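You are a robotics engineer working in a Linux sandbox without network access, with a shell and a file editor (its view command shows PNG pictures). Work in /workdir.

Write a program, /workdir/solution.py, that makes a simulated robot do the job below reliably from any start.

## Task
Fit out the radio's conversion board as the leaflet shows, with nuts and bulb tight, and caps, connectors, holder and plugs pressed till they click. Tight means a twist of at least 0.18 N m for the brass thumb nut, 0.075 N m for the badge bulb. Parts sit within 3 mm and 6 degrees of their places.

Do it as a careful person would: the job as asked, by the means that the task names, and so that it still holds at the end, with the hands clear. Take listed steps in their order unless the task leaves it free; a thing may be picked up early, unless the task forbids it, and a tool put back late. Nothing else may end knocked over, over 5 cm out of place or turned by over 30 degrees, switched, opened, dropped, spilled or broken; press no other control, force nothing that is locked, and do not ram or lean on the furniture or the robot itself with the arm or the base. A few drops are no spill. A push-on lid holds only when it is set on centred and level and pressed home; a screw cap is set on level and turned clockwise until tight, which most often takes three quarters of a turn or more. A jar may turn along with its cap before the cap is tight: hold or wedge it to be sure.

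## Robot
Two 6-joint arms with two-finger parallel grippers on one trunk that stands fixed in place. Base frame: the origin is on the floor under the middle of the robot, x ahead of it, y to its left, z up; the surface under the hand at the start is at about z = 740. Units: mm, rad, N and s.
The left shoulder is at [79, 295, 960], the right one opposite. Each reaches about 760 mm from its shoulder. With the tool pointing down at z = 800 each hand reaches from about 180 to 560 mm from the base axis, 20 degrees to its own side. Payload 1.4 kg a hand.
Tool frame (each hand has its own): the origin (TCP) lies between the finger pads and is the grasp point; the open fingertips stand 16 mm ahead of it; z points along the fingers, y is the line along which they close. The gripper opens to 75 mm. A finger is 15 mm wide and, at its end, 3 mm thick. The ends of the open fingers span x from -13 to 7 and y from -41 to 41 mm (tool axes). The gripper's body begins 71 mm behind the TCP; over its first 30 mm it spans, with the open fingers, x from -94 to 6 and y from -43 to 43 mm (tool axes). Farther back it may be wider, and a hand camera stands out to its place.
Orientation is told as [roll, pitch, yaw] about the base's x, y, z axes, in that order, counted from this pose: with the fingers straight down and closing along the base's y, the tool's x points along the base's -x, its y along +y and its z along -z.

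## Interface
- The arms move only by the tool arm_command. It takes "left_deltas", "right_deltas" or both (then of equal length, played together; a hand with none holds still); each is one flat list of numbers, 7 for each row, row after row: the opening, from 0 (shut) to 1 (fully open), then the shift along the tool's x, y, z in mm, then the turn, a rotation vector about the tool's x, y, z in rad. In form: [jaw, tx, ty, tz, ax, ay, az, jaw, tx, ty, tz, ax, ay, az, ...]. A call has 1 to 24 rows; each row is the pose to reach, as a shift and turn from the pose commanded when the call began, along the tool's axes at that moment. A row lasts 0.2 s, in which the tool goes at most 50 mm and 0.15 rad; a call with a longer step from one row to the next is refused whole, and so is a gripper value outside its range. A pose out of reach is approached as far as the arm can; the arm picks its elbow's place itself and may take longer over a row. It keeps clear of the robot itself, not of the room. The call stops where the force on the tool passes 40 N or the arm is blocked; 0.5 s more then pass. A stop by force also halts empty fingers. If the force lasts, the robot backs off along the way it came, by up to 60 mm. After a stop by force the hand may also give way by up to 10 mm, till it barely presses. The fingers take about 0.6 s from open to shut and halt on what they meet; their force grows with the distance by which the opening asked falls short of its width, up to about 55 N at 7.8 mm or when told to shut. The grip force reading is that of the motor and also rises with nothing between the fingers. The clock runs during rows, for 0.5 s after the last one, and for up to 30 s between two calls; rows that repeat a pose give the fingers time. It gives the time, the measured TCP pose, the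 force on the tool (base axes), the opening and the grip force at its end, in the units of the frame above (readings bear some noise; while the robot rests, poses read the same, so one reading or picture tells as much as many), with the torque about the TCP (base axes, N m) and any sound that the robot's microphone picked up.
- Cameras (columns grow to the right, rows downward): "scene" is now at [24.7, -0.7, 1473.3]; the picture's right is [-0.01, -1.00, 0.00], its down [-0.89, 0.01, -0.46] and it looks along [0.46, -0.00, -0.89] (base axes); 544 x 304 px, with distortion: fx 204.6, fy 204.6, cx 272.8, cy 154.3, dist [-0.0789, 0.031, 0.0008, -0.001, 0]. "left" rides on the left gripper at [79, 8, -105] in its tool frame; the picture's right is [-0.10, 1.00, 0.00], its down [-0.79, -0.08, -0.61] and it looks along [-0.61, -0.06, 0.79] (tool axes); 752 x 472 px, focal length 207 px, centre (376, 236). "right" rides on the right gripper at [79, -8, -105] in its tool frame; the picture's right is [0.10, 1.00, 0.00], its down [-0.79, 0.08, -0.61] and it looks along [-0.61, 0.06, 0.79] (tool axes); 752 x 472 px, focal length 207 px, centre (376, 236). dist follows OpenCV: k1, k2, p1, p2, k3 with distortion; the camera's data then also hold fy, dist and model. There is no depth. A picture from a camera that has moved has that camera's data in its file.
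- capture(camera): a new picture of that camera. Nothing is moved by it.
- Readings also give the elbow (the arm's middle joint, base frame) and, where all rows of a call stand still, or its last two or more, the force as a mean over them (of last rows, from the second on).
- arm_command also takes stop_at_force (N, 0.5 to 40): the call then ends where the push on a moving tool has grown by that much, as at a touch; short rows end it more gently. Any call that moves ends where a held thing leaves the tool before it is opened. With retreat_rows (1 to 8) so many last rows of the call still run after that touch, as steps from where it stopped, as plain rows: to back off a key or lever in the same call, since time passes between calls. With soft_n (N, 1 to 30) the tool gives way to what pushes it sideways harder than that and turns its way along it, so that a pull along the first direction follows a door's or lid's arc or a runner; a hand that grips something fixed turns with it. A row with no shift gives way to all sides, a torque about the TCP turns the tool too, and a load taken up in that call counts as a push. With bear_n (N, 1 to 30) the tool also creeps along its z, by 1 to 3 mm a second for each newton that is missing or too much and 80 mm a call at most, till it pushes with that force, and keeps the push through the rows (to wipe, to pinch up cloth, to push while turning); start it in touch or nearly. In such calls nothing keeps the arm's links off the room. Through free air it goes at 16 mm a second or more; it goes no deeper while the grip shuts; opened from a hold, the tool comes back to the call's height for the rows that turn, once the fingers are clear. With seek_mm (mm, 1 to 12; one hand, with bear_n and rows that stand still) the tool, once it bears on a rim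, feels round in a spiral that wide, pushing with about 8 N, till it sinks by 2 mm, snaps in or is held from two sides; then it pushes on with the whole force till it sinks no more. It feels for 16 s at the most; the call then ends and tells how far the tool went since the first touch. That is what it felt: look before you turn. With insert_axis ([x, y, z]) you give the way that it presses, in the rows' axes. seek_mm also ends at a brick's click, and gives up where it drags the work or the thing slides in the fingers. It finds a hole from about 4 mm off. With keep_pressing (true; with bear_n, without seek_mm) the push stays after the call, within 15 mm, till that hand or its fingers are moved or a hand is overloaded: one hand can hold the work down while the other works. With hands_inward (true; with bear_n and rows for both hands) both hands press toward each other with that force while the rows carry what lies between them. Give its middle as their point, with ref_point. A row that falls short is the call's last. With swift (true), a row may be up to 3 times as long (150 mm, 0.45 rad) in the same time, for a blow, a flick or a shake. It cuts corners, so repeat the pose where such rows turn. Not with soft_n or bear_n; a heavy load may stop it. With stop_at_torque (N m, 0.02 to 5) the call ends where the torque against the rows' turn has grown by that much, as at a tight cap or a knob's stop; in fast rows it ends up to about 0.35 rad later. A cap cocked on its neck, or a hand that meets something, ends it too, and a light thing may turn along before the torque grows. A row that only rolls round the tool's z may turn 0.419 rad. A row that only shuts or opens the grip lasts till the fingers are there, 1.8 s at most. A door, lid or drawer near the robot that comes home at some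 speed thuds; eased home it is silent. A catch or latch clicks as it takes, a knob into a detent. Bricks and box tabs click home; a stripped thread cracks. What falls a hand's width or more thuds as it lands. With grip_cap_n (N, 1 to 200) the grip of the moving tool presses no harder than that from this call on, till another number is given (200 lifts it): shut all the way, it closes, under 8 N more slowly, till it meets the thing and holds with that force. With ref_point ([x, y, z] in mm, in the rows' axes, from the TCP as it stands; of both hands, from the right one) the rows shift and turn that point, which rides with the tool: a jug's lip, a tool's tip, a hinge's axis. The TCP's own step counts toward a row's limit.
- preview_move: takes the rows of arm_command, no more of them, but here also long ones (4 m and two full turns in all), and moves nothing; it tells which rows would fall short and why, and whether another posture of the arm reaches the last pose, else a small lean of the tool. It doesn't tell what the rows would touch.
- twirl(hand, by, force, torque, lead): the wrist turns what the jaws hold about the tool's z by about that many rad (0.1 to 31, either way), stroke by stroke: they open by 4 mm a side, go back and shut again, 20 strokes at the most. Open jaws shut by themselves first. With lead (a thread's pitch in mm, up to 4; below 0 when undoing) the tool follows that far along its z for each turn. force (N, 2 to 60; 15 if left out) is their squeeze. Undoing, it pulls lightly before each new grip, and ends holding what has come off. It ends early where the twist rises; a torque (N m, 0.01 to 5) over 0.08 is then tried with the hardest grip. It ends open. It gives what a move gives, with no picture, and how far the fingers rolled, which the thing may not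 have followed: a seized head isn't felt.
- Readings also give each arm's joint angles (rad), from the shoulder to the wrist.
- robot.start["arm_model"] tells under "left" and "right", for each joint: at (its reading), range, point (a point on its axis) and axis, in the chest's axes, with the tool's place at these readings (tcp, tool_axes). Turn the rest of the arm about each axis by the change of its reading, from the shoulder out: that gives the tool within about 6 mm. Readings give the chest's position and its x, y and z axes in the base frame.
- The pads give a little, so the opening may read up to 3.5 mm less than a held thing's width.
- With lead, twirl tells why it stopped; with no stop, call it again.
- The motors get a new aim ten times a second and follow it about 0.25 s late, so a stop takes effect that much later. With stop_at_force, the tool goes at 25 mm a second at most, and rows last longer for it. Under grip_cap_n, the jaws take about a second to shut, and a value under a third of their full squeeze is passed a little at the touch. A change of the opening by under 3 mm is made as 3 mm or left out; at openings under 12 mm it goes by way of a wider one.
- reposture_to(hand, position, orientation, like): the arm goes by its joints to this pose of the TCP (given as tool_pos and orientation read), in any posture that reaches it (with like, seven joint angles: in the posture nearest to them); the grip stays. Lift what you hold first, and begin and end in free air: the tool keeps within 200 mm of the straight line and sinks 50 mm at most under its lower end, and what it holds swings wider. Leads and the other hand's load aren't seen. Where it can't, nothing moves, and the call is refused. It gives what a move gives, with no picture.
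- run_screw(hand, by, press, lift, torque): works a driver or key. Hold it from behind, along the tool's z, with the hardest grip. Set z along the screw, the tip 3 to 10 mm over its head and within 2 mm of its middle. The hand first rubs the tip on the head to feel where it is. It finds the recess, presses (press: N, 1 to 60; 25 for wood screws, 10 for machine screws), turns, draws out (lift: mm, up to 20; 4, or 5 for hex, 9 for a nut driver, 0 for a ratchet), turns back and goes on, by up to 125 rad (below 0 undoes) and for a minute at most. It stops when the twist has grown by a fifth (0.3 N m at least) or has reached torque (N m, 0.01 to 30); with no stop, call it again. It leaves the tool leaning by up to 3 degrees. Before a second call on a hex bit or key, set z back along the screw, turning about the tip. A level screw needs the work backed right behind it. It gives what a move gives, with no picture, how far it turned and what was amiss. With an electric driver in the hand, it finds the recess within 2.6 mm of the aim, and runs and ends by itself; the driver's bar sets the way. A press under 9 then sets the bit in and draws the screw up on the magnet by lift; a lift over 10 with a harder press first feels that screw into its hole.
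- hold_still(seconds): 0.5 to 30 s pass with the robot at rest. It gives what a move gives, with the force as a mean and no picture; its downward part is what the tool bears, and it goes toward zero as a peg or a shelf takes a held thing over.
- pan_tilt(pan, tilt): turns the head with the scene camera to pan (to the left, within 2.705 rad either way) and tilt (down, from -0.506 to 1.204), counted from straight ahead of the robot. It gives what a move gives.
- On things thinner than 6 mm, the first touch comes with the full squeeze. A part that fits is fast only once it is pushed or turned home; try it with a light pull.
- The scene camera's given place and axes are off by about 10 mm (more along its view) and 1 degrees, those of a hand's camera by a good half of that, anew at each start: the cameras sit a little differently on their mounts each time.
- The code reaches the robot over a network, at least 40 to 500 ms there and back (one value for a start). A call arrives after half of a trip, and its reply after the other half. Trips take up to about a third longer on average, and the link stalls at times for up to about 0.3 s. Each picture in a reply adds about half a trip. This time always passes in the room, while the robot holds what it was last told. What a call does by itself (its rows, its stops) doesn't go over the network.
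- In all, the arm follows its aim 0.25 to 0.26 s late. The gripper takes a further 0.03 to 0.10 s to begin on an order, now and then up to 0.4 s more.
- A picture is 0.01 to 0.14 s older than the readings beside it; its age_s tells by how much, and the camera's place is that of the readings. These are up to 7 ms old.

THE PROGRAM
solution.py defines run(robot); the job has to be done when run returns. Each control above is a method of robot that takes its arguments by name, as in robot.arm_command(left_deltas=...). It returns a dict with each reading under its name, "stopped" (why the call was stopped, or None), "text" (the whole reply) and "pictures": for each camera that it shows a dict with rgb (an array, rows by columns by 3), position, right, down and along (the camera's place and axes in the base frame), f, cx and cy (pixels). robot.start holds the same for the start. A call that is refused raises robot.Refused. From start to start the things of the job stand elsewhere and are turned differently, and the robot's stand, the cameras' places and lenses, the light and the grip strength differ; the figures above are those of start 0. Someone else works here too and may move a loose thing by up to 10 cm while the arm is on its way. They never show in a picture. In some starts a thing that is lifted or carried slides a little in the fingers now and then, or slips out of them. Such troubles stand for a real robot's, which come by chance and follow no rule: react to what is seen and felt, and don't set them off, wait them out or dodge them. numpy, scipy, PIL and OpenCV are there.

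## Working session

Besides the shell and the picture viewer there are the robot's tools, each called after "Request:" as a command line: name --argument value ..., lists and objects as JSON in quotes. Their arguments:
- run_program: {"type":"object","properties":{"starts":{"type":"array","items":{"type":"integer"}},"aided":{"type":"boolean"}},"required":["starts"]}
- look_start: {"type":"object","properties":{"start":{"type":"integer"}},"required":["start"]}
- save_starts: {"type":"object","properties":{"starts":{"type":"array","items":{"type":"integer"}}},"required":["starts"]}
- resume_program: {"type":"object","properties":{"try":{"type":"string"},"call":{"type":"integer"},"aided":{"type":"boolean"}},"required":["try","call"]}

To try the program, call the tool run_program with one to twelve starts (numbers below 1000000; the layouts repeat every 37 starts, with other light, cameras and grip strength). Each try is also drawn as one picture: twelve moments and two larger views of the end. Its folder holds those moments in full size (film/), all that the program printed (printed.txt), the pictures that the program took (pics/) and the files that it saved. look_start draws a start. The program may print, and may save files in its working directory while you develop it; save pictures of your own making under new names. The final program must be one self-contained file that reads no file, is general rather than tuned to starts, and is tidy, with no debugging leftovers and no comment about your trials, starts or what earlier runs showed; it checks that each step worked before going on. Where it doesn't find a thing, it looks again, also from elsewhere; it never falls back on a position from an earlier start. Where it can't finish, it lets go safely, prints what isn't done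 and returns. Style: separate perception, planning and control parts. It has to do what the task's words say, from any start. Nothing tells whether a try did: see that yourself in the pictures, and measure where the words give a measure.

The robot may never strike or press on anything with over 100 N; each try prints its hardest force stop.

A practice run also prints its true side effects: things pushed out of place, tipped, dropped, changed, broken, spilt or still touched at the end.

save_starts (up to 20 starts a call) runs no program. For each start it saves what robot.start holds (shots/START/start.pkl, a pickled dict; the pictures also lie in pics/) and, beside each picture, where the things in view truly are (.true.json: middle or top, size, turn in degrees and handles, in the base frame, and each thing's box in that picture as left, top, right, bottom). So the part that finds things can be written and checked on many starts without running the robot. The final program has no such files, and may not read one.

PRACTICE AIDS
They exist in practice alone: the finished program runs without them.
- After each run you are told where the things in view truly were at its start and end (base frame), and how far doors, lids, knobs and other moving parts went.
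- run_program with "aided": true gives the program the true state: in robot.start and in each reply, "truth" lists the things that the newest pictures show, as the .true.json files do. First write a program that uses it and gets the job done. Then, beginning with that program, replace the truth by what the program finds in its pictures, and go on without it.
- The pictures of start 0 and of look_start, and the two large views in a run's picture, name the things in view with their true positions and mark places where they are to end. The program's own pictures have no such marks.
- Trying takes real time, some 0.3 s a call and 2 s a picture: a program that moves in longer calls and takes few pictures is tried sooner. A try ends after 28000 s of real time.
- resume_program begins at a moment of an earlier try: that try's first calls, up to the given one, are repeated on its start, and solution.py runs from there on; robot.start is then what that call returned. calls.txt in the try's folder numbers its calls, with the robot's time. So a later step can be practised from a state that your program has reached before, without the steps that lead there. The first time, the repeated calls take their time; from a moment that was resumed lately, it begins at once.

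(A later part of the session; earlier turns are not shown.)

```bash
cd /workdir && sed -n 420,700p src/f_planning.py
```

```text
        grasps = inv(start) @ pose(tool_axes(yaws, np.array([-20, 0, 20]) * DEG).reshape(-1, 3, 3),
                                   thing.middle + 12 * start[:3, 0] + (height / 2 + 3) * UP)
        angles = np.array([np.arctan2(width, height) + 16 * DEG, np.pi / 2]) * tipping
        leaning, fallen = start[:3, :3] @ rot("x", angles if start[2, 1] < 0 else -angles)
        spots, crowding = self._free_spots(thing, fallen[None])
        crowding += 8 * np.exp(-self._room_at(self._room_on_mat(thing), spots) / 50)[:, None, None]
        ends = kind.resting(rot("z", YAWS) @ leaning, spots[:, None]).reshape(-1, 1, 4, 4)
        cost = self.costs((ends @ grasps).reshape(-1, 4, 4), width + PICK_PLAY, 30, [thing], 3, TABLE - 3)
        cost = (cost.reshape(2, len(ends), len(grasps)) + crowding.reshape(-1, 1)
                + self._crowding_ahead(thing, apply(ends, CORD_ROOT), -ends[..., :3, 0])
                + norm((ends - start)[..., :2, :] * (1, 0, 0, 0.003), axis=(-1, -2))
                + self.costs(start @ grasps, width + PICK_PLAY, 30, [thing])[:, None])
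        if np.isinf(cost.min(initial=np.inf)):
            return self.haul(thing)
        a, k, g = np.unravel_index((cost + self.blur(cost.shape)).argmin(), cost.shape)
        return Leg(self.arms[a], start, grasps[g], width + PICK_PLAY, width, ends[k, 0])

    def taut(self, arm, plug, balls):
        """A pose of the hand that holds the plug in which the cord runs straight out of the supply,
        which has room to slide after it."""
        root, outward = self.scene.cord_root
        rises = np.array([15, 35, 55])[:, None] * DEG
        ways = (np.cos(rises) * (rot("z", np.arange(-120, 121, 15) * DEG) @ outward)[:, None] + np.sin(rises) * UP)
        ways, turned = ways.reshape(-1, 1, 3), pose(rot("z", YAWS) @ plug.pose[:3, :3])
        plugs = shifted(turned, root + CORD_LENGTH * ways - apply(turned, PLUG.middle))
        tools = (plugs @ inv(plug.local)).reshape(-1, 4, 4)
        cost = self._crowding_ahead(plug, root, ways) - 3 * ways @ outward + 0.5 * (plugs[..., :3, 2] * ways).sum(-1)
        cost = cost.ravel() + 0.15 * norm(arm.reach(tools)[0] - arm.q, axis=1) + self.blur(len(tools))
        cost[(arm.reach(tools)[1] < 0.03) | (self.clearance(tools, balls) < 15)
             | (abs(tools[:, 1, 3] - self.scene.board.pose[1, 3]) > 480)] = np.inf
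        return arm.pose if np.isinf(cost.min()) else tools[cost.argmin()]

    def drag(self, thing):
        """An arm, and the poses between which the back of a shut finger draws a far part nearer;
        None where there is no room for that."""
        R = tool_axes(np.arange(-60, 61, 5)[:, None] * DEG, np.arange(50, 66, 2.5) * DEG).reshape(-1, 3, 3)
        R = (R @ rot("z", np.array([[-90], [90]]) * DEG)).reshape(-1, 3, 3)
        outward, corners = unit(R[:, :, 2] * (1, 1, 0)), apply(thing.pose, thing.kind.corners) - thing.middle
        height, shares = corners[:, 2].max() - 5, np.linspace(0.2, 1, 6)[:, None]
        beyond = (corners[corners[:, 2] > height] @ outward.T).max(0) + 9
        tips = thing.middle + height * UP + (shares * beyond)[..., None] * outward
        firsts = pose(R, tips - R @ (0.5, 0, FINGER[0, 0]))
        for way in (45, 30, 18):
            ends = [M.reshape(-1, 4, 4) for M in (firsts, shifted(firsts, -way * outward))]
            cost = np.maximum(*[self.costs(tools, 0, 25, [thing], 0.8, TABLE + 2, -0.01) for tools in ends])
            cornered = self.scene.on_board(thing.middle - (way + 14) * outward)
            cost += (np.where(cornered, np.inf, -2 * R[:, 2, 2]) - 3 * shares).ravel() + self.blur(cost.shape)
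            a, k = np.unravel_index(cost.argmin(), cost.shape)
            if np.isfinite(cost[a, k]):
                return self.arms[a], ends[0][k], ends[1][k]
        return None

    def cornered(self, thing):
        """Whether a part lies so close behind the board that level fingers cannot get at it."""
        behind = self.scene.on_board(thing.middle - (55, 0, 0)) and not self.scene.on_board(thing.middle)
        return behind and stretch_to(thing.middle) > 650 and self._pinch(thing, LEVEL_AXES)[1] is None

    def sweep(self, thing):
        """Like `drag`, but along the board's far edge, toward the nearer shoulder."""
        across, along = sorted(self.scene.board.pose[:3, :2].T, key=lambda axis: abs(axis[1]))
        across, along = across * np.sign(across[0]), along * np.sign(along[1] * thing.middle[1])
        R = tool_axes(np.arange(-75, 76, 5)[:, None] * DEG, np.arange(35, 66, 2.5) * DEG).reshape(-1, 3, 3)
        R = (R @ rot("z", np.arange(-90, 91, 15)[:, None] * DEG)).reshape(-1, 3, 3)
        beside = ((thing.middle - apply(thing.pose, thing.kind.corners)) @ along).max()
        tips = [thing.middle + 1.5 * UP - (beside + a) * along + b * across for a in (4, 8) for b in (3, 6, 9)]
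        firsts = np.vstack([pose(R, tip - R @ (0.5, 0, FINGER[0, 0])) for tip in tips])
        firsts = firsts[np.max([arm.reach(firsts)[1] for arm in self.arms], axis=0) > -0.01]
        firsts = firsts[room_round(thing.kind, inv(thing.pose) @ firsts, gripper_balls(0)) > 2]
        wedging = -2 * firsts[:, :3, 2] @ along - apply(firsts, (0, 0, FINGER[0, 0])) @ across / 5
        for way in (50, 30, 18):
            cost = np.max([self.costs(shifted(firsts, share * way * along), 0, 25, [thing], -0.5, spare=-0.01)
                           for share in (0, 0.5, 1)], axis=0) + wedging + self.blur((2, len(firsts)))
            if np.isfinite(cost).any():
                a, k = np.unravel_index(cost.argmin(), cost.shape)
                return self.arms[a], firsts[k], shifted(firsts[k], way * along)
        return None

    def resting_place(self, thing, leg):
        """Where a held part can be laid within easy reach: as it lay, or else as it is held.
        At worst it goes back where it came from."""
        start, arm, axes = leg.start, leg.arm, np.array([leg.start, thing.pose])[:, :3, :3]
        spots, crowding = self._free_spots(thing, axes)
        crowding[:, 1] += 5
        ends = thing.kind.resting(rot("z", YAWS) @ axes[:, None], spots[:, None, None]).reshape(-1, 4, 4)
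        cost = self.costs(ends @ leg.grasp, leg.width + PICK_PLAY, 30, [thing], 3, TABLE - 6)[self.arms.index(arm)]
        cost += np.maximum(norm(ends[:, :2, 3] - shoulder(arm.side)[:2], axis=1) - 430, 0) / 150
        cost -= 0.5 * (thing.kind is SUPPLY) * ends[:, :3, 0] @ self.scene.board.pose[:3, 0]
        cost -= 1.5 * (thing.kind is PLUG) * ends[:, :3, 2] @ start[:3, 2]     # or the cord winds round a finger
        cost += 2 * crowding.ravel() + norm(ends[:, :3, 3] - start[:3, 3], axis=1) / 1000 + self.blur(cost.shape)
        return start if np.isinf(cost.min(initial=np.inf)) else ends[cost.argmin()]

    # ---- working on a part that is in its place

    def stroke(self, thing, seat):
        """An arm, the tool's poses in the seat's frame for one clockwise stroke, and the width."""
        grasps = grasps_of(thing.kind)
        tilts = tilt_of(grasps.tool)
        some = np.flatnonzero((abs(tilts) < 61 * DEG) & (grasps.tool[:, 1, 1] > 0.9))
        tools = pose(rot("z", -np.arange(0, 2 * np.pi - 0.01, STROKE_STEP)))[:, None] @ grasps.tool[some]
        width = grasps.width[0]
        cost = np.maximum(*[self.costs(seat @ tools.reshape(-1, 4, 4), width + play, 12, [thing])
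                            for play in (0, STROKE_PLAY)]).reshape((2,) + tools.shape[:2])
        own = grasps.cost[some] + 0.5 * tilts[some] ** 2 + self.blur((2, 1, len(some)))
        best = np.inf, None
        for steps in (18, 15, 12, 9, 7, 5, 3, 2):
            total = sum(np.roll(cost, -k, 1) for k in range(steps + 1)) / (steps + 1) + own + 8 / steps
            a, first, g = np.unravel_index(total.argmin(), total.shape)
            if total[a, first, g] < best[0]:
                best = total[a, first, g], (self.arms[a], np.roll(tools[:, g], -first, 0)[:steps + 1], width)
        if best[1] is None:
            raise Trouble(f"no way to turn the {thing.kind.name}")
        return best[1]

    def poke(self, thing, seat):
        """An arm, the tool's pose in the seat's frame with its shut fingers on top of the part,
        and the point of the tool that touches."""
        R = tool_axes(YAWS[:, None], TILTS).reshape(-1, 3, 3)
        tips = np.array([(FINGER_FRONT, 0, FINGER[0, 0]), (FINGER[0, 1], 0, FINGER[0, 0])])
        points = np.exp(-(R[:, 2] @ tips.T)) @ tips / np.exp(-(R[:, 2] @ tips.T)).sum(1, keepdims=True)
        tools = pose(R, thing.kind.high[2] * UP - (R @ points[..., None])[..., 0])
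        cost = self.costs(seat @ tools, 0, 30, [thing]) + tilt_of(R) ** 2 + self.blur((2, len(R)))
        a, k = np.unravel_index(cost.argmin(), cost.shape)
        if np.isinf(cost[a, k]):
            raise Trouble(f"no way to press on the {thing.kind.name}")
        return self.arms[a], tools[k], points[k]

    # ---- looking and travelling

    def viewpoint(self, point, distance, arm=None, sight=-UP):
        """An arm and a tool pose from which its camera sees the point along about `sight`."""
        rays = unit(np.array([(x, 0, 1) for x in (-0.3, -0.1, 0.05)]))
        R = tool_axes(YAWS[:, None], np.arange(-20, 51, 10) * DEG).reshape(-1, 1, 3, 3)
        reaches = np.array([1, 1.15, 1.35, 1.7, 2.2, 3.2])[:, None, None]
        looks = (R @ rays[..., None])[..., 0] + 0 * reaches[..., None]
        tools = pose(R, point - looks * distance * reaches[..., None] - R @ CAMERA_AT).reshape(-1, 4, 4)
        cost = self.costs(tools, FULL_GAP, margin=12, floor=TABLE + 25)
        cost += (1.5 * np.log(reaches) + 1.5 * (1 - looks @ sight) + 0.15 * (rays[:, 0] + 0.3)).ravel()
        cost += self.blur(cost.shape)
        for row, other in zip(cost, self.arms):
            row += 0.06 * norm(other.reach(tools)[0] - other.q, axis=1) + (np.inf if arm not in (None, other) else 0)
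        sights = apply(tools, CAMERA_AT) - point
        bodies = [t.body for t in self.scene.things if norm(t.middle - point) > 5]
        cost += 2.0 * (cast(point + 6 * UP, unit(sights), bodies)[0] < norm(sights, axis=1))
        for aside in () if self.scene.on_board(point) else (-8, 8):
            cost += 0.7 * (cast(point + (0, aside, 0), unit(sights), [self.scene.board.body])[0] < norm(sights, axis=1))
        a, k = np.unravel_index(cost.argmin(), cost.shape)
        if np.isinf(cost[a, k]):
            raise Trouble("there is no viewpoint")
        return self.arms[a], tools[k]

    @staticmethod
    def raised(arm, M, balls, level):
        """M lifted till all balls are over the level, and drawn into reach if need be."""
        return arm.within_reach(shifted(M, max(level - lowest(M, balls), 0) * UP))

    def _way_up(self, arm, M, balls, level, back):
        """From M out from under the trunk's ledge, up to the level, and by at most `back`
        toward the front of the leaflet: the corners of that way."""
        x, _, z = apply(M, balls[:, :3]).T
        out = shifted(M, ((TRUNK_FRONT + 18 - x + balls[:, 3])[z < TRUNK_TOP].max(initial=0), 0, 0))
        top = self.raised(arm, out, balls, level)
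        return M, out, top, shifted(top, (np.clip(self.scene.leaflet.pose[0, 3] - 40 - top[0, 3], -back, 0), 0, 0))

    def path(self, arm, target, balls):
        """Readings that lead the tool up, across over everything, and down to the target."""
        ends = np.array([arm.pose, target])
        tightest = min(self.clearance(ends, balls).min(), 8) - 1
        for back, level in product((0, 180), TABLE + np.array([45, 75, 110, 150, 200, 260])):
            up, down = ways = np.array([self._way_up(arm, M, balls, level, back) for M in ends])
            if arm.reach(ways[:, 2:])[1].min() < 0:
                continue
            q0, q1 = (arm.joints_for(way[-1]) for way in ways)
            across = np.linspace(q0, q1, int(abs(q1 - q0).max() / 0.03) + 2)[1:]
            tools = np.array([arm.pose_at(q) for q in across])
            if (lowest(tools, balls).min() > TABLE + 40
                    and self.clearance(tools, balls).min() > (14 if level < TABLE + 150 else tightest)
                    and all(self.clearance(through(way[2:]), balls).min() > tightest - 2 for way in ways if back)):
                return [*map(arm.joints_for, through(up)), *across, *map(arm.joints_for, through(down[::-1]))]
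        raise Trouble("no free path")

    def lead_in(self, arm, target, balls, supply, trailing):
        """Readings that take the supply to a spot from which its cord will trail behind it to
        the target, or None where it will anyway. Across the board the cord has to hang free."""
        here, there = supply.pose, target @ supply.local
        outward = -unit(there[:3, 0] * (1, 1, 0))
        crossing = (there[:3, 3] - here[:3, 3]) @ outward > 40 and self.scene.on_board((here + there)[:3, 3] / 2)
        straight = trailing and here[:3, 0] @ there[:3, 0] > 0.65 and not self.setbacks
        if not crossing and (straight or not self.scene.on_board(there[:3, 3])):
            return None
        heights = (250, 215, 180, 145) if crossing else (65, 80, 100)
        angles, ranks = (a.ravel() for a in np.meshgrid(np.arange(-90, 91, 15) * DEG, range(len(heights))))
        root, ways = apply(there, CORD_ROOT), rot("z", angles) @ outward
        tools = shifted(target, 160 * ways - 35 * outward + np.outer(TABLE + np.take(heights, ranks) - root[2], UP))
        cords = root + np.array([110, 140, 170])[:, None, None] * ways
        cost = np.exp(-self._room_at(self._room_on_mat(supply), cords[..., :2]) / 15).sum(0) * crossing
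        cost += 0.3 * angles ** 2 + 0.35 * ranks + 2 * self.blur(cost.shape)
        cost += 9 * (arm.reach(tools)[1] < 0.01) + 9 * (self.clearance(tools, balls) < 12)
        if cost.min() > 8:
            return None
        if not crossing:
            return self.path(arm, tools[cost.argmin()], balls)
        up = [*map(arm.joints_for, line(arm.pose, self.raised(arm, arm.pose, balls, TABLE + 110)))]
        down = arm.joints_for(tools[cost.argmin()])
        return [*up, *(np.r_[q[0], self.HOISTED, q[4:]] for q in (up[-1], down)), down]


def slant(kind, side):
    """A line of sight from one side that shows how high a part stands."""
    return unit(np.array([0.3, (0.4 + kind.high[2] / 100) * side, -1]))


def is_far(thing):
    """Whether a part lies beyond where fingers can close on it safely."""
    return stretch_to(thing.middle) > 686


def squared(thing):
    """The pose of a thing with its small errors of lean taken out."""
    M = settled(thing.kind, thing.pose)
    return shifted(M, thing.middle - apply(M, thing.kind.middle))
```

```bash
cd /workdir && cat src/e_scene.py
```

```text
class Scene:
    """Everything that is known about the bench, kept up to date from the hand cameras."""
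    CELL = 5.0
    CELLS = np.stack(np.meshgrid(np.arange(130, 850, CELL), np.arange(-720, 720, CELL), indexing="ij"), -1)

    def __init__(self, start):
        self.belief = Belief()
        self.arms = {name: Arm(self.belief, name, start) for name in ("left", "right")}
        self.board, self.leaflet = Thing(self.belief, BOARD), Thing(self.belief, LEAFLET)
        self.parts, self.board_missed = [], False
        self.mat = np.zeros(self.CELLS.shape[:2], bool)

    @property
    def things(self):
        return [t for t in (self.board, self.leaflet, *self.parts) if t.known]

    @property
    def wall(self):
        """The x of the wall behind the leaflet."""
        return self.leaflet.pose[0, 3] + LEAFLET.high[0] + 10

    def last_seen(self, kind):
        """The pose in which the only thing of its kind was last seen; at worst the board's."""
        return max([self.board] + [t for t in self.parts if t.kind is kind],
                   key=lambda t: (t.kind is kind, t.known)).pose

    @property
    def cord_root(self):
        """Where the cord leaves the power supply, and the direction in which it does."""
        supply = self.last_seen(SUPPLY)
        return apply(supply, CORD_ROOT), -supply[:3, 0]

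    def loose(self, kind):
        return [t for t in self.parts if t.kind is kind and t.loose]

    def tally(self, kind):
        return sum(t.kind is kind for t in self.things)

    def missing(self):
        return [kind for kind in LOOSE_KINDS if self.tally(kind) < kind.count]

    def surplus(self):
        """Loose things of a kind of which too many are known, the least well seen first."""
        for thing in sorted(self.parts, key=lambda t: -t.grain):
            if thing.loose and self.tally(thing.kind) > thing.kind.count:
                yield thing

    def spare(self, kind):
        """A thing of that kind that stands for nothing yet."""
        thing = next((t for t in self.parts if t.kind is kind and not t.known), None)
        if thing is None:
            thing = Thing(self.belief, kind)
            self.parts.append(thing)
        return thing

    def overview(self, picture):
        """Places board and leaflet roughly from the head camera; tells whether both were seen."""
        view = View(picture, camera_pose(picture))
        (board_score, board), (leaflet_score, leaflet) = find_board(view), find_leaflet(view)
        self.board_missed = not (board_score > 0.5 and leaflet_score > 0.35)
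        if not self.board_missed:
            self.board.put(self._as_before(board), [15, 15, 0.05, 1e-4, 1e-4, 2.5 * DEG])
            self.leaflet.put(leaflet, [7, 12, 0.05, 1e-4, 1e-4, 2 * DEG], self.board)
            self.leaflet.hand_to(None)
        return not self.board_missed

    def _as_before(self, M):
        """Of the two ways round of the board's outline, the one in which the board was known."""
        turned = self.board.known and M[:3, 0] @ self.board.pose[:3, 0] < 0
        return M @ pose(rot("z", np.pi * turned))

    def view_from(self, arm, picture):
        view = View(picture, arm.pose @ arm.mount)
        view.arm = arm
        return view

    def bodies_around(self, view, but=()):
        """The grippers and all things in the picture, bar some."""
        bodies = [b for arm in self.arms.values() if arm not in but
                  for b in gripper_bodies(arm.pose, arm.gap)]
        return bodies + [t.body for t in self.things if t not in but and self.in_view(view, t)]

    @staticmethod
    def in_view(view, thing):
        middle = thing.middle
        return view.shows(view.project(middle), -thing.kind.radius / view.pixel_size(middle))

    def footprint(self, kind, M, margin):
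        """The cells of the mat under a thing at M and within a margin round it."""
        local = apply(inv(M), np.dstack([self.CELLS, np.full(self.mat.shape, apply(M, kind.middle)[2])]))
        return np.maximum(kind.low - local, local - kind.high).max(-1) < margin

    def on_board(self, points):
        return (abs(apply(inv(self.board.pose), points)) < BOARD.high)[..., :2].all(-1)

    def off_lane(self, points):
        """How far points on the mat are from where the cord will lie."""
        return CORD_LANE.distance(apply(inv(self.board.pose), points[..., :2] @ np.eye(2, 3) + (TABLE + 30) * UP))

    def floor_under(self, point):
        return TABLE + BOARD_TOP * self.on_board(point)

    # ---- following what is known

    def measure(self, view, thing, slack=np.zeros(6), axes=np.eye(3), reach=16):
        """Fits a thing that may have moved by `slack` to the picture. Gives the fit and a
        function that adopts it, or None where too little of the thing shows."""
        if not self.in_view(view, thing):
            return None, None
        middle, noise, both = thing.middle, picture_noise(view, thing), np.kron(np.eye(2), axes)
        A = adjoint(pose(p=-middle)) @ (thing.jacobian() - view.arm.jacobian(camera=True))
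        spread = self.belief.spread(A) + noise + both @ np.diag(np.square(slack)) @ both.T
        family = [thing] + [t for t in self.things if t.rides_on(thing)]
        others = self.bodies_around(view, family + [view.arm] * (thing.kind is OPEN_FINGERS))
        doubt = search_reach(view, middle, thing.kind.radius, spread)
        move = rough_move(view, thing.pose, spread) if thing is self.board and doubt > 1.5 * reach else np.zeros(6)
        reach = min(doubt, reach)
        fit = fit_model(view, [t.body for t in family], others, middle, spread, reach, move, 0.8)
        if fit and fit.share < 0.72 and reach < 10 and thing.kind in (BOARD, AMP) and not thing.held:
            wide = fit_model(view, [t.body for t in family], others, middle, 9 * spread, 10, move, 0.8)
            fit = wide if wide and wide.share > fit.share + 0.03 else fit

        def adopt():
            thing.loosen(slack, axes)
            self.belief.update(A, fit.H, fit.g, noise)
            view.camera = view.arm.pose @ view.arm.mount
            return True

        return (fit, adopt) if fit and fit.count >= min(0.5 * thing.kind.radius + 6, 100) else (None, None)

    def track(self, view, thing, slack=0.0, share=0.5, surprise=50, level=True, **search):
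        """True if the thing is about where it was believed, False if not, None if unseen."""
        slacks = np.repeat([slack, min(slack / thing.kind.radius, 15 * DEG)], 3)
        fit, adopt = self.measure(view, thing, slacks * ((1, 1, 0, 0, 0, 1) if level else 1), **search)
        return fit and bool(fit.share > share and fit.surprise < surprise) and adopt()

    def track_propped(self, view, thing):
        """Follows a part that may rest on something, tilted."""
        return self.track(view, thing, 2 + thing.kind.radius / 20, 0.62, 10, level=False)

    def track_board(self, view):
        """Follows the board, and searches the whole picture where it is not found."""
        found = self.track(view, self.board, 0.15, 0.45, 20)
        if found is not None:
            found = bool(found or self.track(view, self.board, 2.5, 0.48) or self.track(view, self.board, 40, 0.6)
                         or self.track(view, self.board, 0.15, 0.3, 6))
            self.board_missed = not found
        return found

    def track_around(self, view, but):
        """Gets the camera's bearings from the board and the other things near by."""
        self.track_board(view)
        for thing in self.parts:
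            if thing.loose and thing is not but and view.pixel_size(thing.middle) < 0.06 * thing.kind.radius + 0.4:
                self.track(view, thing, 0.3, 0.6, 16)

    def track_held(self, view, thing):
        """Follows a part in the fingers, which may be as it was, have slid down or have turned too."""
        closing = view.arm.pose[:3, 1]
        level = unit(np.cross(closing, UP))
        axes, best, adopt, points = np.c_[level, closing, np.cross(level, closing)], 0.45, None, 0
        noise = 1 / thing.kind.radius   # of a share, as small parts have few edge points
        for aside, down, turn, handicap in ((0, 0, 0, 0), (0.6, 5, 0.7, 0.04 + noise), (1.5, 6, 6, 0.08 + 2.4 * noise)):
            fit, then = self.measure(view, thing, [aside, 0, down, 0, turn * DEG, 0], axes)
            if fit and fit.count > 0.7 * points:
                merit = fit.share - handicap - 0.1 * np.log(max(fit.surprise / 6, 1))
                points = max(points, fit.count)
                if merit > best:
                    best, adopt = merit, then
            if best > 0.68:
                break
        return adopt and adopt()

    def track_fingers(self, view):
        """The wide open fingers tell how the camera sits on its gripper."""
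        fingers = self.spare(OPEN_FINGERS)
        fingers.put(view.arm.pose, np.full(6, 1e-4), view.arm)
        found = self.track(view, fingers, share=0.55)
        fingers.known = False
        return found

    # ---- finding what is not

    def survey(self, view, grain=1.9):
        """Follows, forgets and finds the loose things that show in pixels finer than `grain`."""
        self.track_board(view)
        self.track(view, self.leaflet, share=0.4)
        doubted = []
        for thing in sorted(self.parts, key=lambda t: -t.kind.radius):
            if thing.loose and view.pixel_size(thing.middle) < grain:
                tracked, pixel = self.track(view, thing, 0.5), view.pixel_size(thing.middle)
                colours = self._colours_at(view, thing)
                if colours is not None and (not tracked or pixel < 0.8 * thing.grain):
                    doubted.append((thing, tracked or colours > 0.4 and pixel > 0.9 * thing.grain))
        for thing, _ in doubted:
            thing.known = False
        strange = unlike_mat(view.log)
        found = self._search(view, strange, grain)
        for thing, plausible in doubted:
            twin = next((f for f in found if overlap(f[:2], (thing.kind, thing.pose))), None)
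            if twin is None:
                thing.known = bool(plausible)
            elif twin[0] is thing.kind and (view.pixel_size(thing.middle) < 1.1 * thing.grain or not plausible):
                self._settle(view, thing, twin[1])
                found = [f for f in found if f is not twin]
            elif plausible and view.pixel_size(thing.middle) > thing.grain:
                thing.known = True
                found = [f for f in found if f is not twin]
        for kind, M in found:
            self._settle(view, self.spare(kind), M)
        self._chart_mat(view, strange)

    def _settle(self, view, thing, M):
        thing.put(M, at_rest(thing.kind, M, 20, 20 * DEG))
        thing.grain, thing.inspected = view.pixel_size(thing.middle), False
        thing.known = bool(self.track(view, thing, reach=5) or self.track_propped(view, thing))

    def shows_at(self, view, thing):
        """Whether both edges and colours tell that the thing is where it is supposed to be."""
        return (self._colours_at(view, thing) or 0) > 0.6 and self.track(view, thing, share=0.55)

    def cord_by(self, view, thing):
        """Whether the cord lies on a part, or where the fingers would catch it with the part."""
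        areas = [block((0, 0), size, 0, thing.kind.high[2], CORD) for size in thing.kind.cord_free]
        zone = silhouette(view, [(areas, thing.pose)], 0)
        zone &= ~silhouette(view, [t.body for t in self.things if t.kind in (AMP, LEAFLET)], 4)
        return (mismatch(view.log[zone], CORD) < 0.4).sum() * view.pixel_size(thing.middle) ** 2 > 25

    @staticmethod
    def label_shows(view, supply):
        """Whether there is print on the face of the supply that should bear its label."""
        strokes = cv2.morphologyEx(view.log[..., 1], cv2.MORPH_TOPHAT, np.ones((9, 9), "u1"))
        face = silhouette(view, [([LABEL], supply.pose)], 0)
        return (strokes[face] > 0.35).sum() > 0.05 * face.sum()

    def _colours_at(self, view, thing):
        """The share of the thing's place that shows its colours; None unless in plain sight."""
        own = silhouette(view, [thing.body], 0)
        sight = norm(thing.middle - view.eye)
        nearer = [b for b in self.bodies_around(view, [thing, self.board, self.leaflet])
                  if norm(b[1][:3, 3] - view.eye) < sight + 20]
        seen = own & ~silhouette(view, nearer, 2) & ~blind_spot(view)
        if seen.sum() < max(0.75 * own.sum(), 25) or not view.shows(view.project(thing.middle), 15):
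            return None
        return np.mean(np.min([mismatch(view.log[seen], c) for c in thing.kind.palette], axis=0) < 0.8)

    def _search(self, view, strange, grain):
        """Kinds and poses that explain the patches of colour which no known thing covers."""
        found, wanted = [], self.missing()
        at_large = [k for k in LOOSE_KINDS if self.tally(k) - len(self.loose(k)) < k.count]
        known = [(t.kind, t.pose) for t in self.parts if t.loose]
        bodies = self.bodies_around(view)
        slab = silhouette(view, [(BOARD.solids[:1], self.board.pose)], 2)
        fittings = [(BOARD.solids[1:], M) if solids is BOARD.solids else (solids, M) for solids, M in bodies]
        hidden = silhouette(view, fittings, 2) | blind_spot(view)
        strange = np.where(slab, np.minimum(strange, mismatch(view.log, MDF)), strange)
        for palette in dict.fromkeys(kind.palette for kind in at_large):
            unlike = np.min([mismatch(view.log, colour) for colour in palette], axis=0)
            for tolerance in (0.9, 0.25):
                for blob in blobs((unlike < tolerance) & (unlike < strange) & ~hidden):
                    spot = view.on_level(blob.mean(0), TABLE + 10)
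                    floor = min(self.floor_under(view.on_level(blob.mean(0), TABLE + BOARD_TOP + z)) for z in (0, 6))
                    kinds = [k for k in at_large if k.palette == palette and (floor == TABLE or k in wanted)]
                    plain = view.pixel_size(spot) < grain and self._on_bench(spot) and view.shows(blob, 2).all()
                    match = plain and recognise(view, kinds, blob, hidden, floor, bodies)
                    twins = [k for k in kinds if k in wanted and k.count > 1]   # two may touch each other
                    if plain and not match and view.pixel_size(spot) < 1:
                        match = recognise(view, twins, half_of(blob), hidden, floor, bodies)
                    if match and not any(overlap(match, other) for other in found + known):
                        found.append(match)
                        bodies.append((match[0].solids, match[1]))
                        hidden = hidden | silhouette(view, bodies[-1:], 2)
        return found

    def _on_bench(self, spot):
        x, y = spot[:2] - self.board.pose[:2, 3]
        return x > -290 and -545 < y < 480 and spot[0] < self.wall - 20 and stretch_to(spot) < 745

    def _chart_mat(self, view, strange):
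        points = np.dstack([self.CELLS, np.full(self.mat.shape, TABLE)])
        uv = view.project(points)
        seen = view.shows(uv) & (norm(points - view.eye, axis=-1) < 2 * (view.eye[2] - TABLE))
        u, v = uv[seen].astype(int).T
        bare = cv2.dilate(strange, np.ones((3, 3), "u1"))[v, u] < 0.95
        hidden = silhouette(view, self.bodies_around(view), 4) | blind_spot(view)
        self.mat[seen] = np.where(hidden[v, u], self.mat[seen], bare)


def recognise(view, kinds, blob, hidden, floor, others):
    """Tries the ways in which the kinds could make this blob; gives the best kind and pose."""
    tried, matches = [], []

    def attempt(kind, M, share):
        if any(k is kind and angle_between(kind, M, N) < 35 * DEG for k, N in tried):
            return
        tried.append((kind, M))
        middle, slack = apply(M, kind.middle), 2.5 + 0.06 * kind.radius
        spread = np.diag(np.square(np.maximum(at_rest(kind, M, slack, 12 * DEG), (0, 0, 1, DEG, DEG, 0))))
        fit = fit_model(view, [(kind.solids, M)], others, middle, spread,
                        min(search_reach(view, middle, kind.radius, spread), 12))
        if fit and fit.count >= 14 and fit.share > share:
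            M = twist(fit.move, middle) @ M
            if not (kind is PLUG and lacks_cord(view, M, hidden)):
                matches.append((kind, M, fit.share))

    def best():
        points = np.vstack([apply(M, kind.corners) for kind, M, _ in matches])
        return min(matches, key=lambda m: np.log(shading_error(view, (m[0].solids, m[1]), others, points)) - 0.8 * m[2])

    guesses = [(score, kind, M) for kind in kinds for score, M in guess_poses(view, kind, blob, hidden, floor)
               if not (on_pin(kind, M) and CAP in kinds)]   # end on, the two are too much alike
    guesses.sort(key=lambda guess: -guess[0])
    for score, kind, M in guesses:
        if score > max(0.45, guesses[0][0] - 0.17) and len(tried) < 8:
            attempt(kind, M, 0.48)
    if not matches:
        return None
    kind, M, _ = favourite = best()
    tried, matches = [(kind, M)], [favourite]
    outline = np.vstack([solid.corners for solid in kind.solids if solid.sharp])
    pivot = apply(M, (outline.min(0) + outline.max(0)) / 2)
    for turn in (np.pi, np.pi / 2, -np.pi / 2)[:3 if kind.radius < 16 else 1]:
        attempt(kind, twist(np.r_[0, 0, 0, turn * UP], pivot) @ M, 0.36)
    M = best()[1]
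    rest = settled(kind, M, floor)
    seen, middle = apply(M, kind.middle), apply(rest, kind.middle)
    return kind, shifted(rest, view.on_level(view.project(seen), middle[2]) - middle)


def lacks_cord(view, M, hidden):
    """Whether it is plain to see that no cord leaves a plug at M."""
    tail = block((0, 0), (22, 22), 39, 56, CORD)
    zone, middle = silhouette(view, [([tail], M)], 0), apply(M, tail.middle)
    plain = view.pixel_size(middle) < 1.4 and view.shows(view.project(middle), 10) and hidden[zone].mean() < 0.3
    return plain and (view.log[zone] @ (1, -1, 0) > 0.25).sum() < 8


def overlap(a, b):
    """Whether two things, each a kind and a pose, lie in the same place."""
    def inside(kind, M, other, N):
        point = apply(inv(N) @ M, kind.middle)
        return ((point > other.low - 3) & (point < other.high + 3)).all()
    return inside(*a, *b) or inside(*b, *a)


def angle_between(kind, M, N):
    """The least turn that makes a thing at M look as it would at N."""
    R = M[:3, :3].T @ N[:3, :3]
    if not kind.turns:
        return np.arccos(np.clip(R[2, 2], -1, 1))
    same = rot("z", np.arange(kind.turns) * 2 * np.pi / kind.turns)
    return Rotation.from_matrix(R @ same).magnitude().min()


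def on_pin(kind, M):
    return kind is PLUG and M[2, 2] > 0.15


def at_rest(kind, M, shift, turn):
    """The spread of a thing's pose that rests at about M; a plug on its pin may lean more or less."""
    rise, lean = (2.0, 9 * DEG) if on_pin(kind, M) else (0.2, 0.6 * DEG)
    return np.array([shift, shift, rise, lean, lean, turn])


def settled(kind, M, floor=TABLE):
    """The resting pose next to M."""
    up = M[2, :3]
    rest = max((*kind.rests, UPRIGHT, UPSIDE_DOWN), key=lambda R: R[2, 2] * up[2] + norm(R[2, :2]) * norm(up[:2]))
    if not kind.turns and abs(rest[2, 2]) < 0.7:
        R = rot("z", np.arctan2(M[1, 2], M[0, 2])) @ rest
    else:
        k = abs(up).argmax()
        R = Rotation.align_vectors(UP, M[:3, k] * np.sign(up[k]))[0].as_matrix() @ M[:3, :3]
    return kind.resting(R, apply(M, kind.middle)[:2], floor)
```

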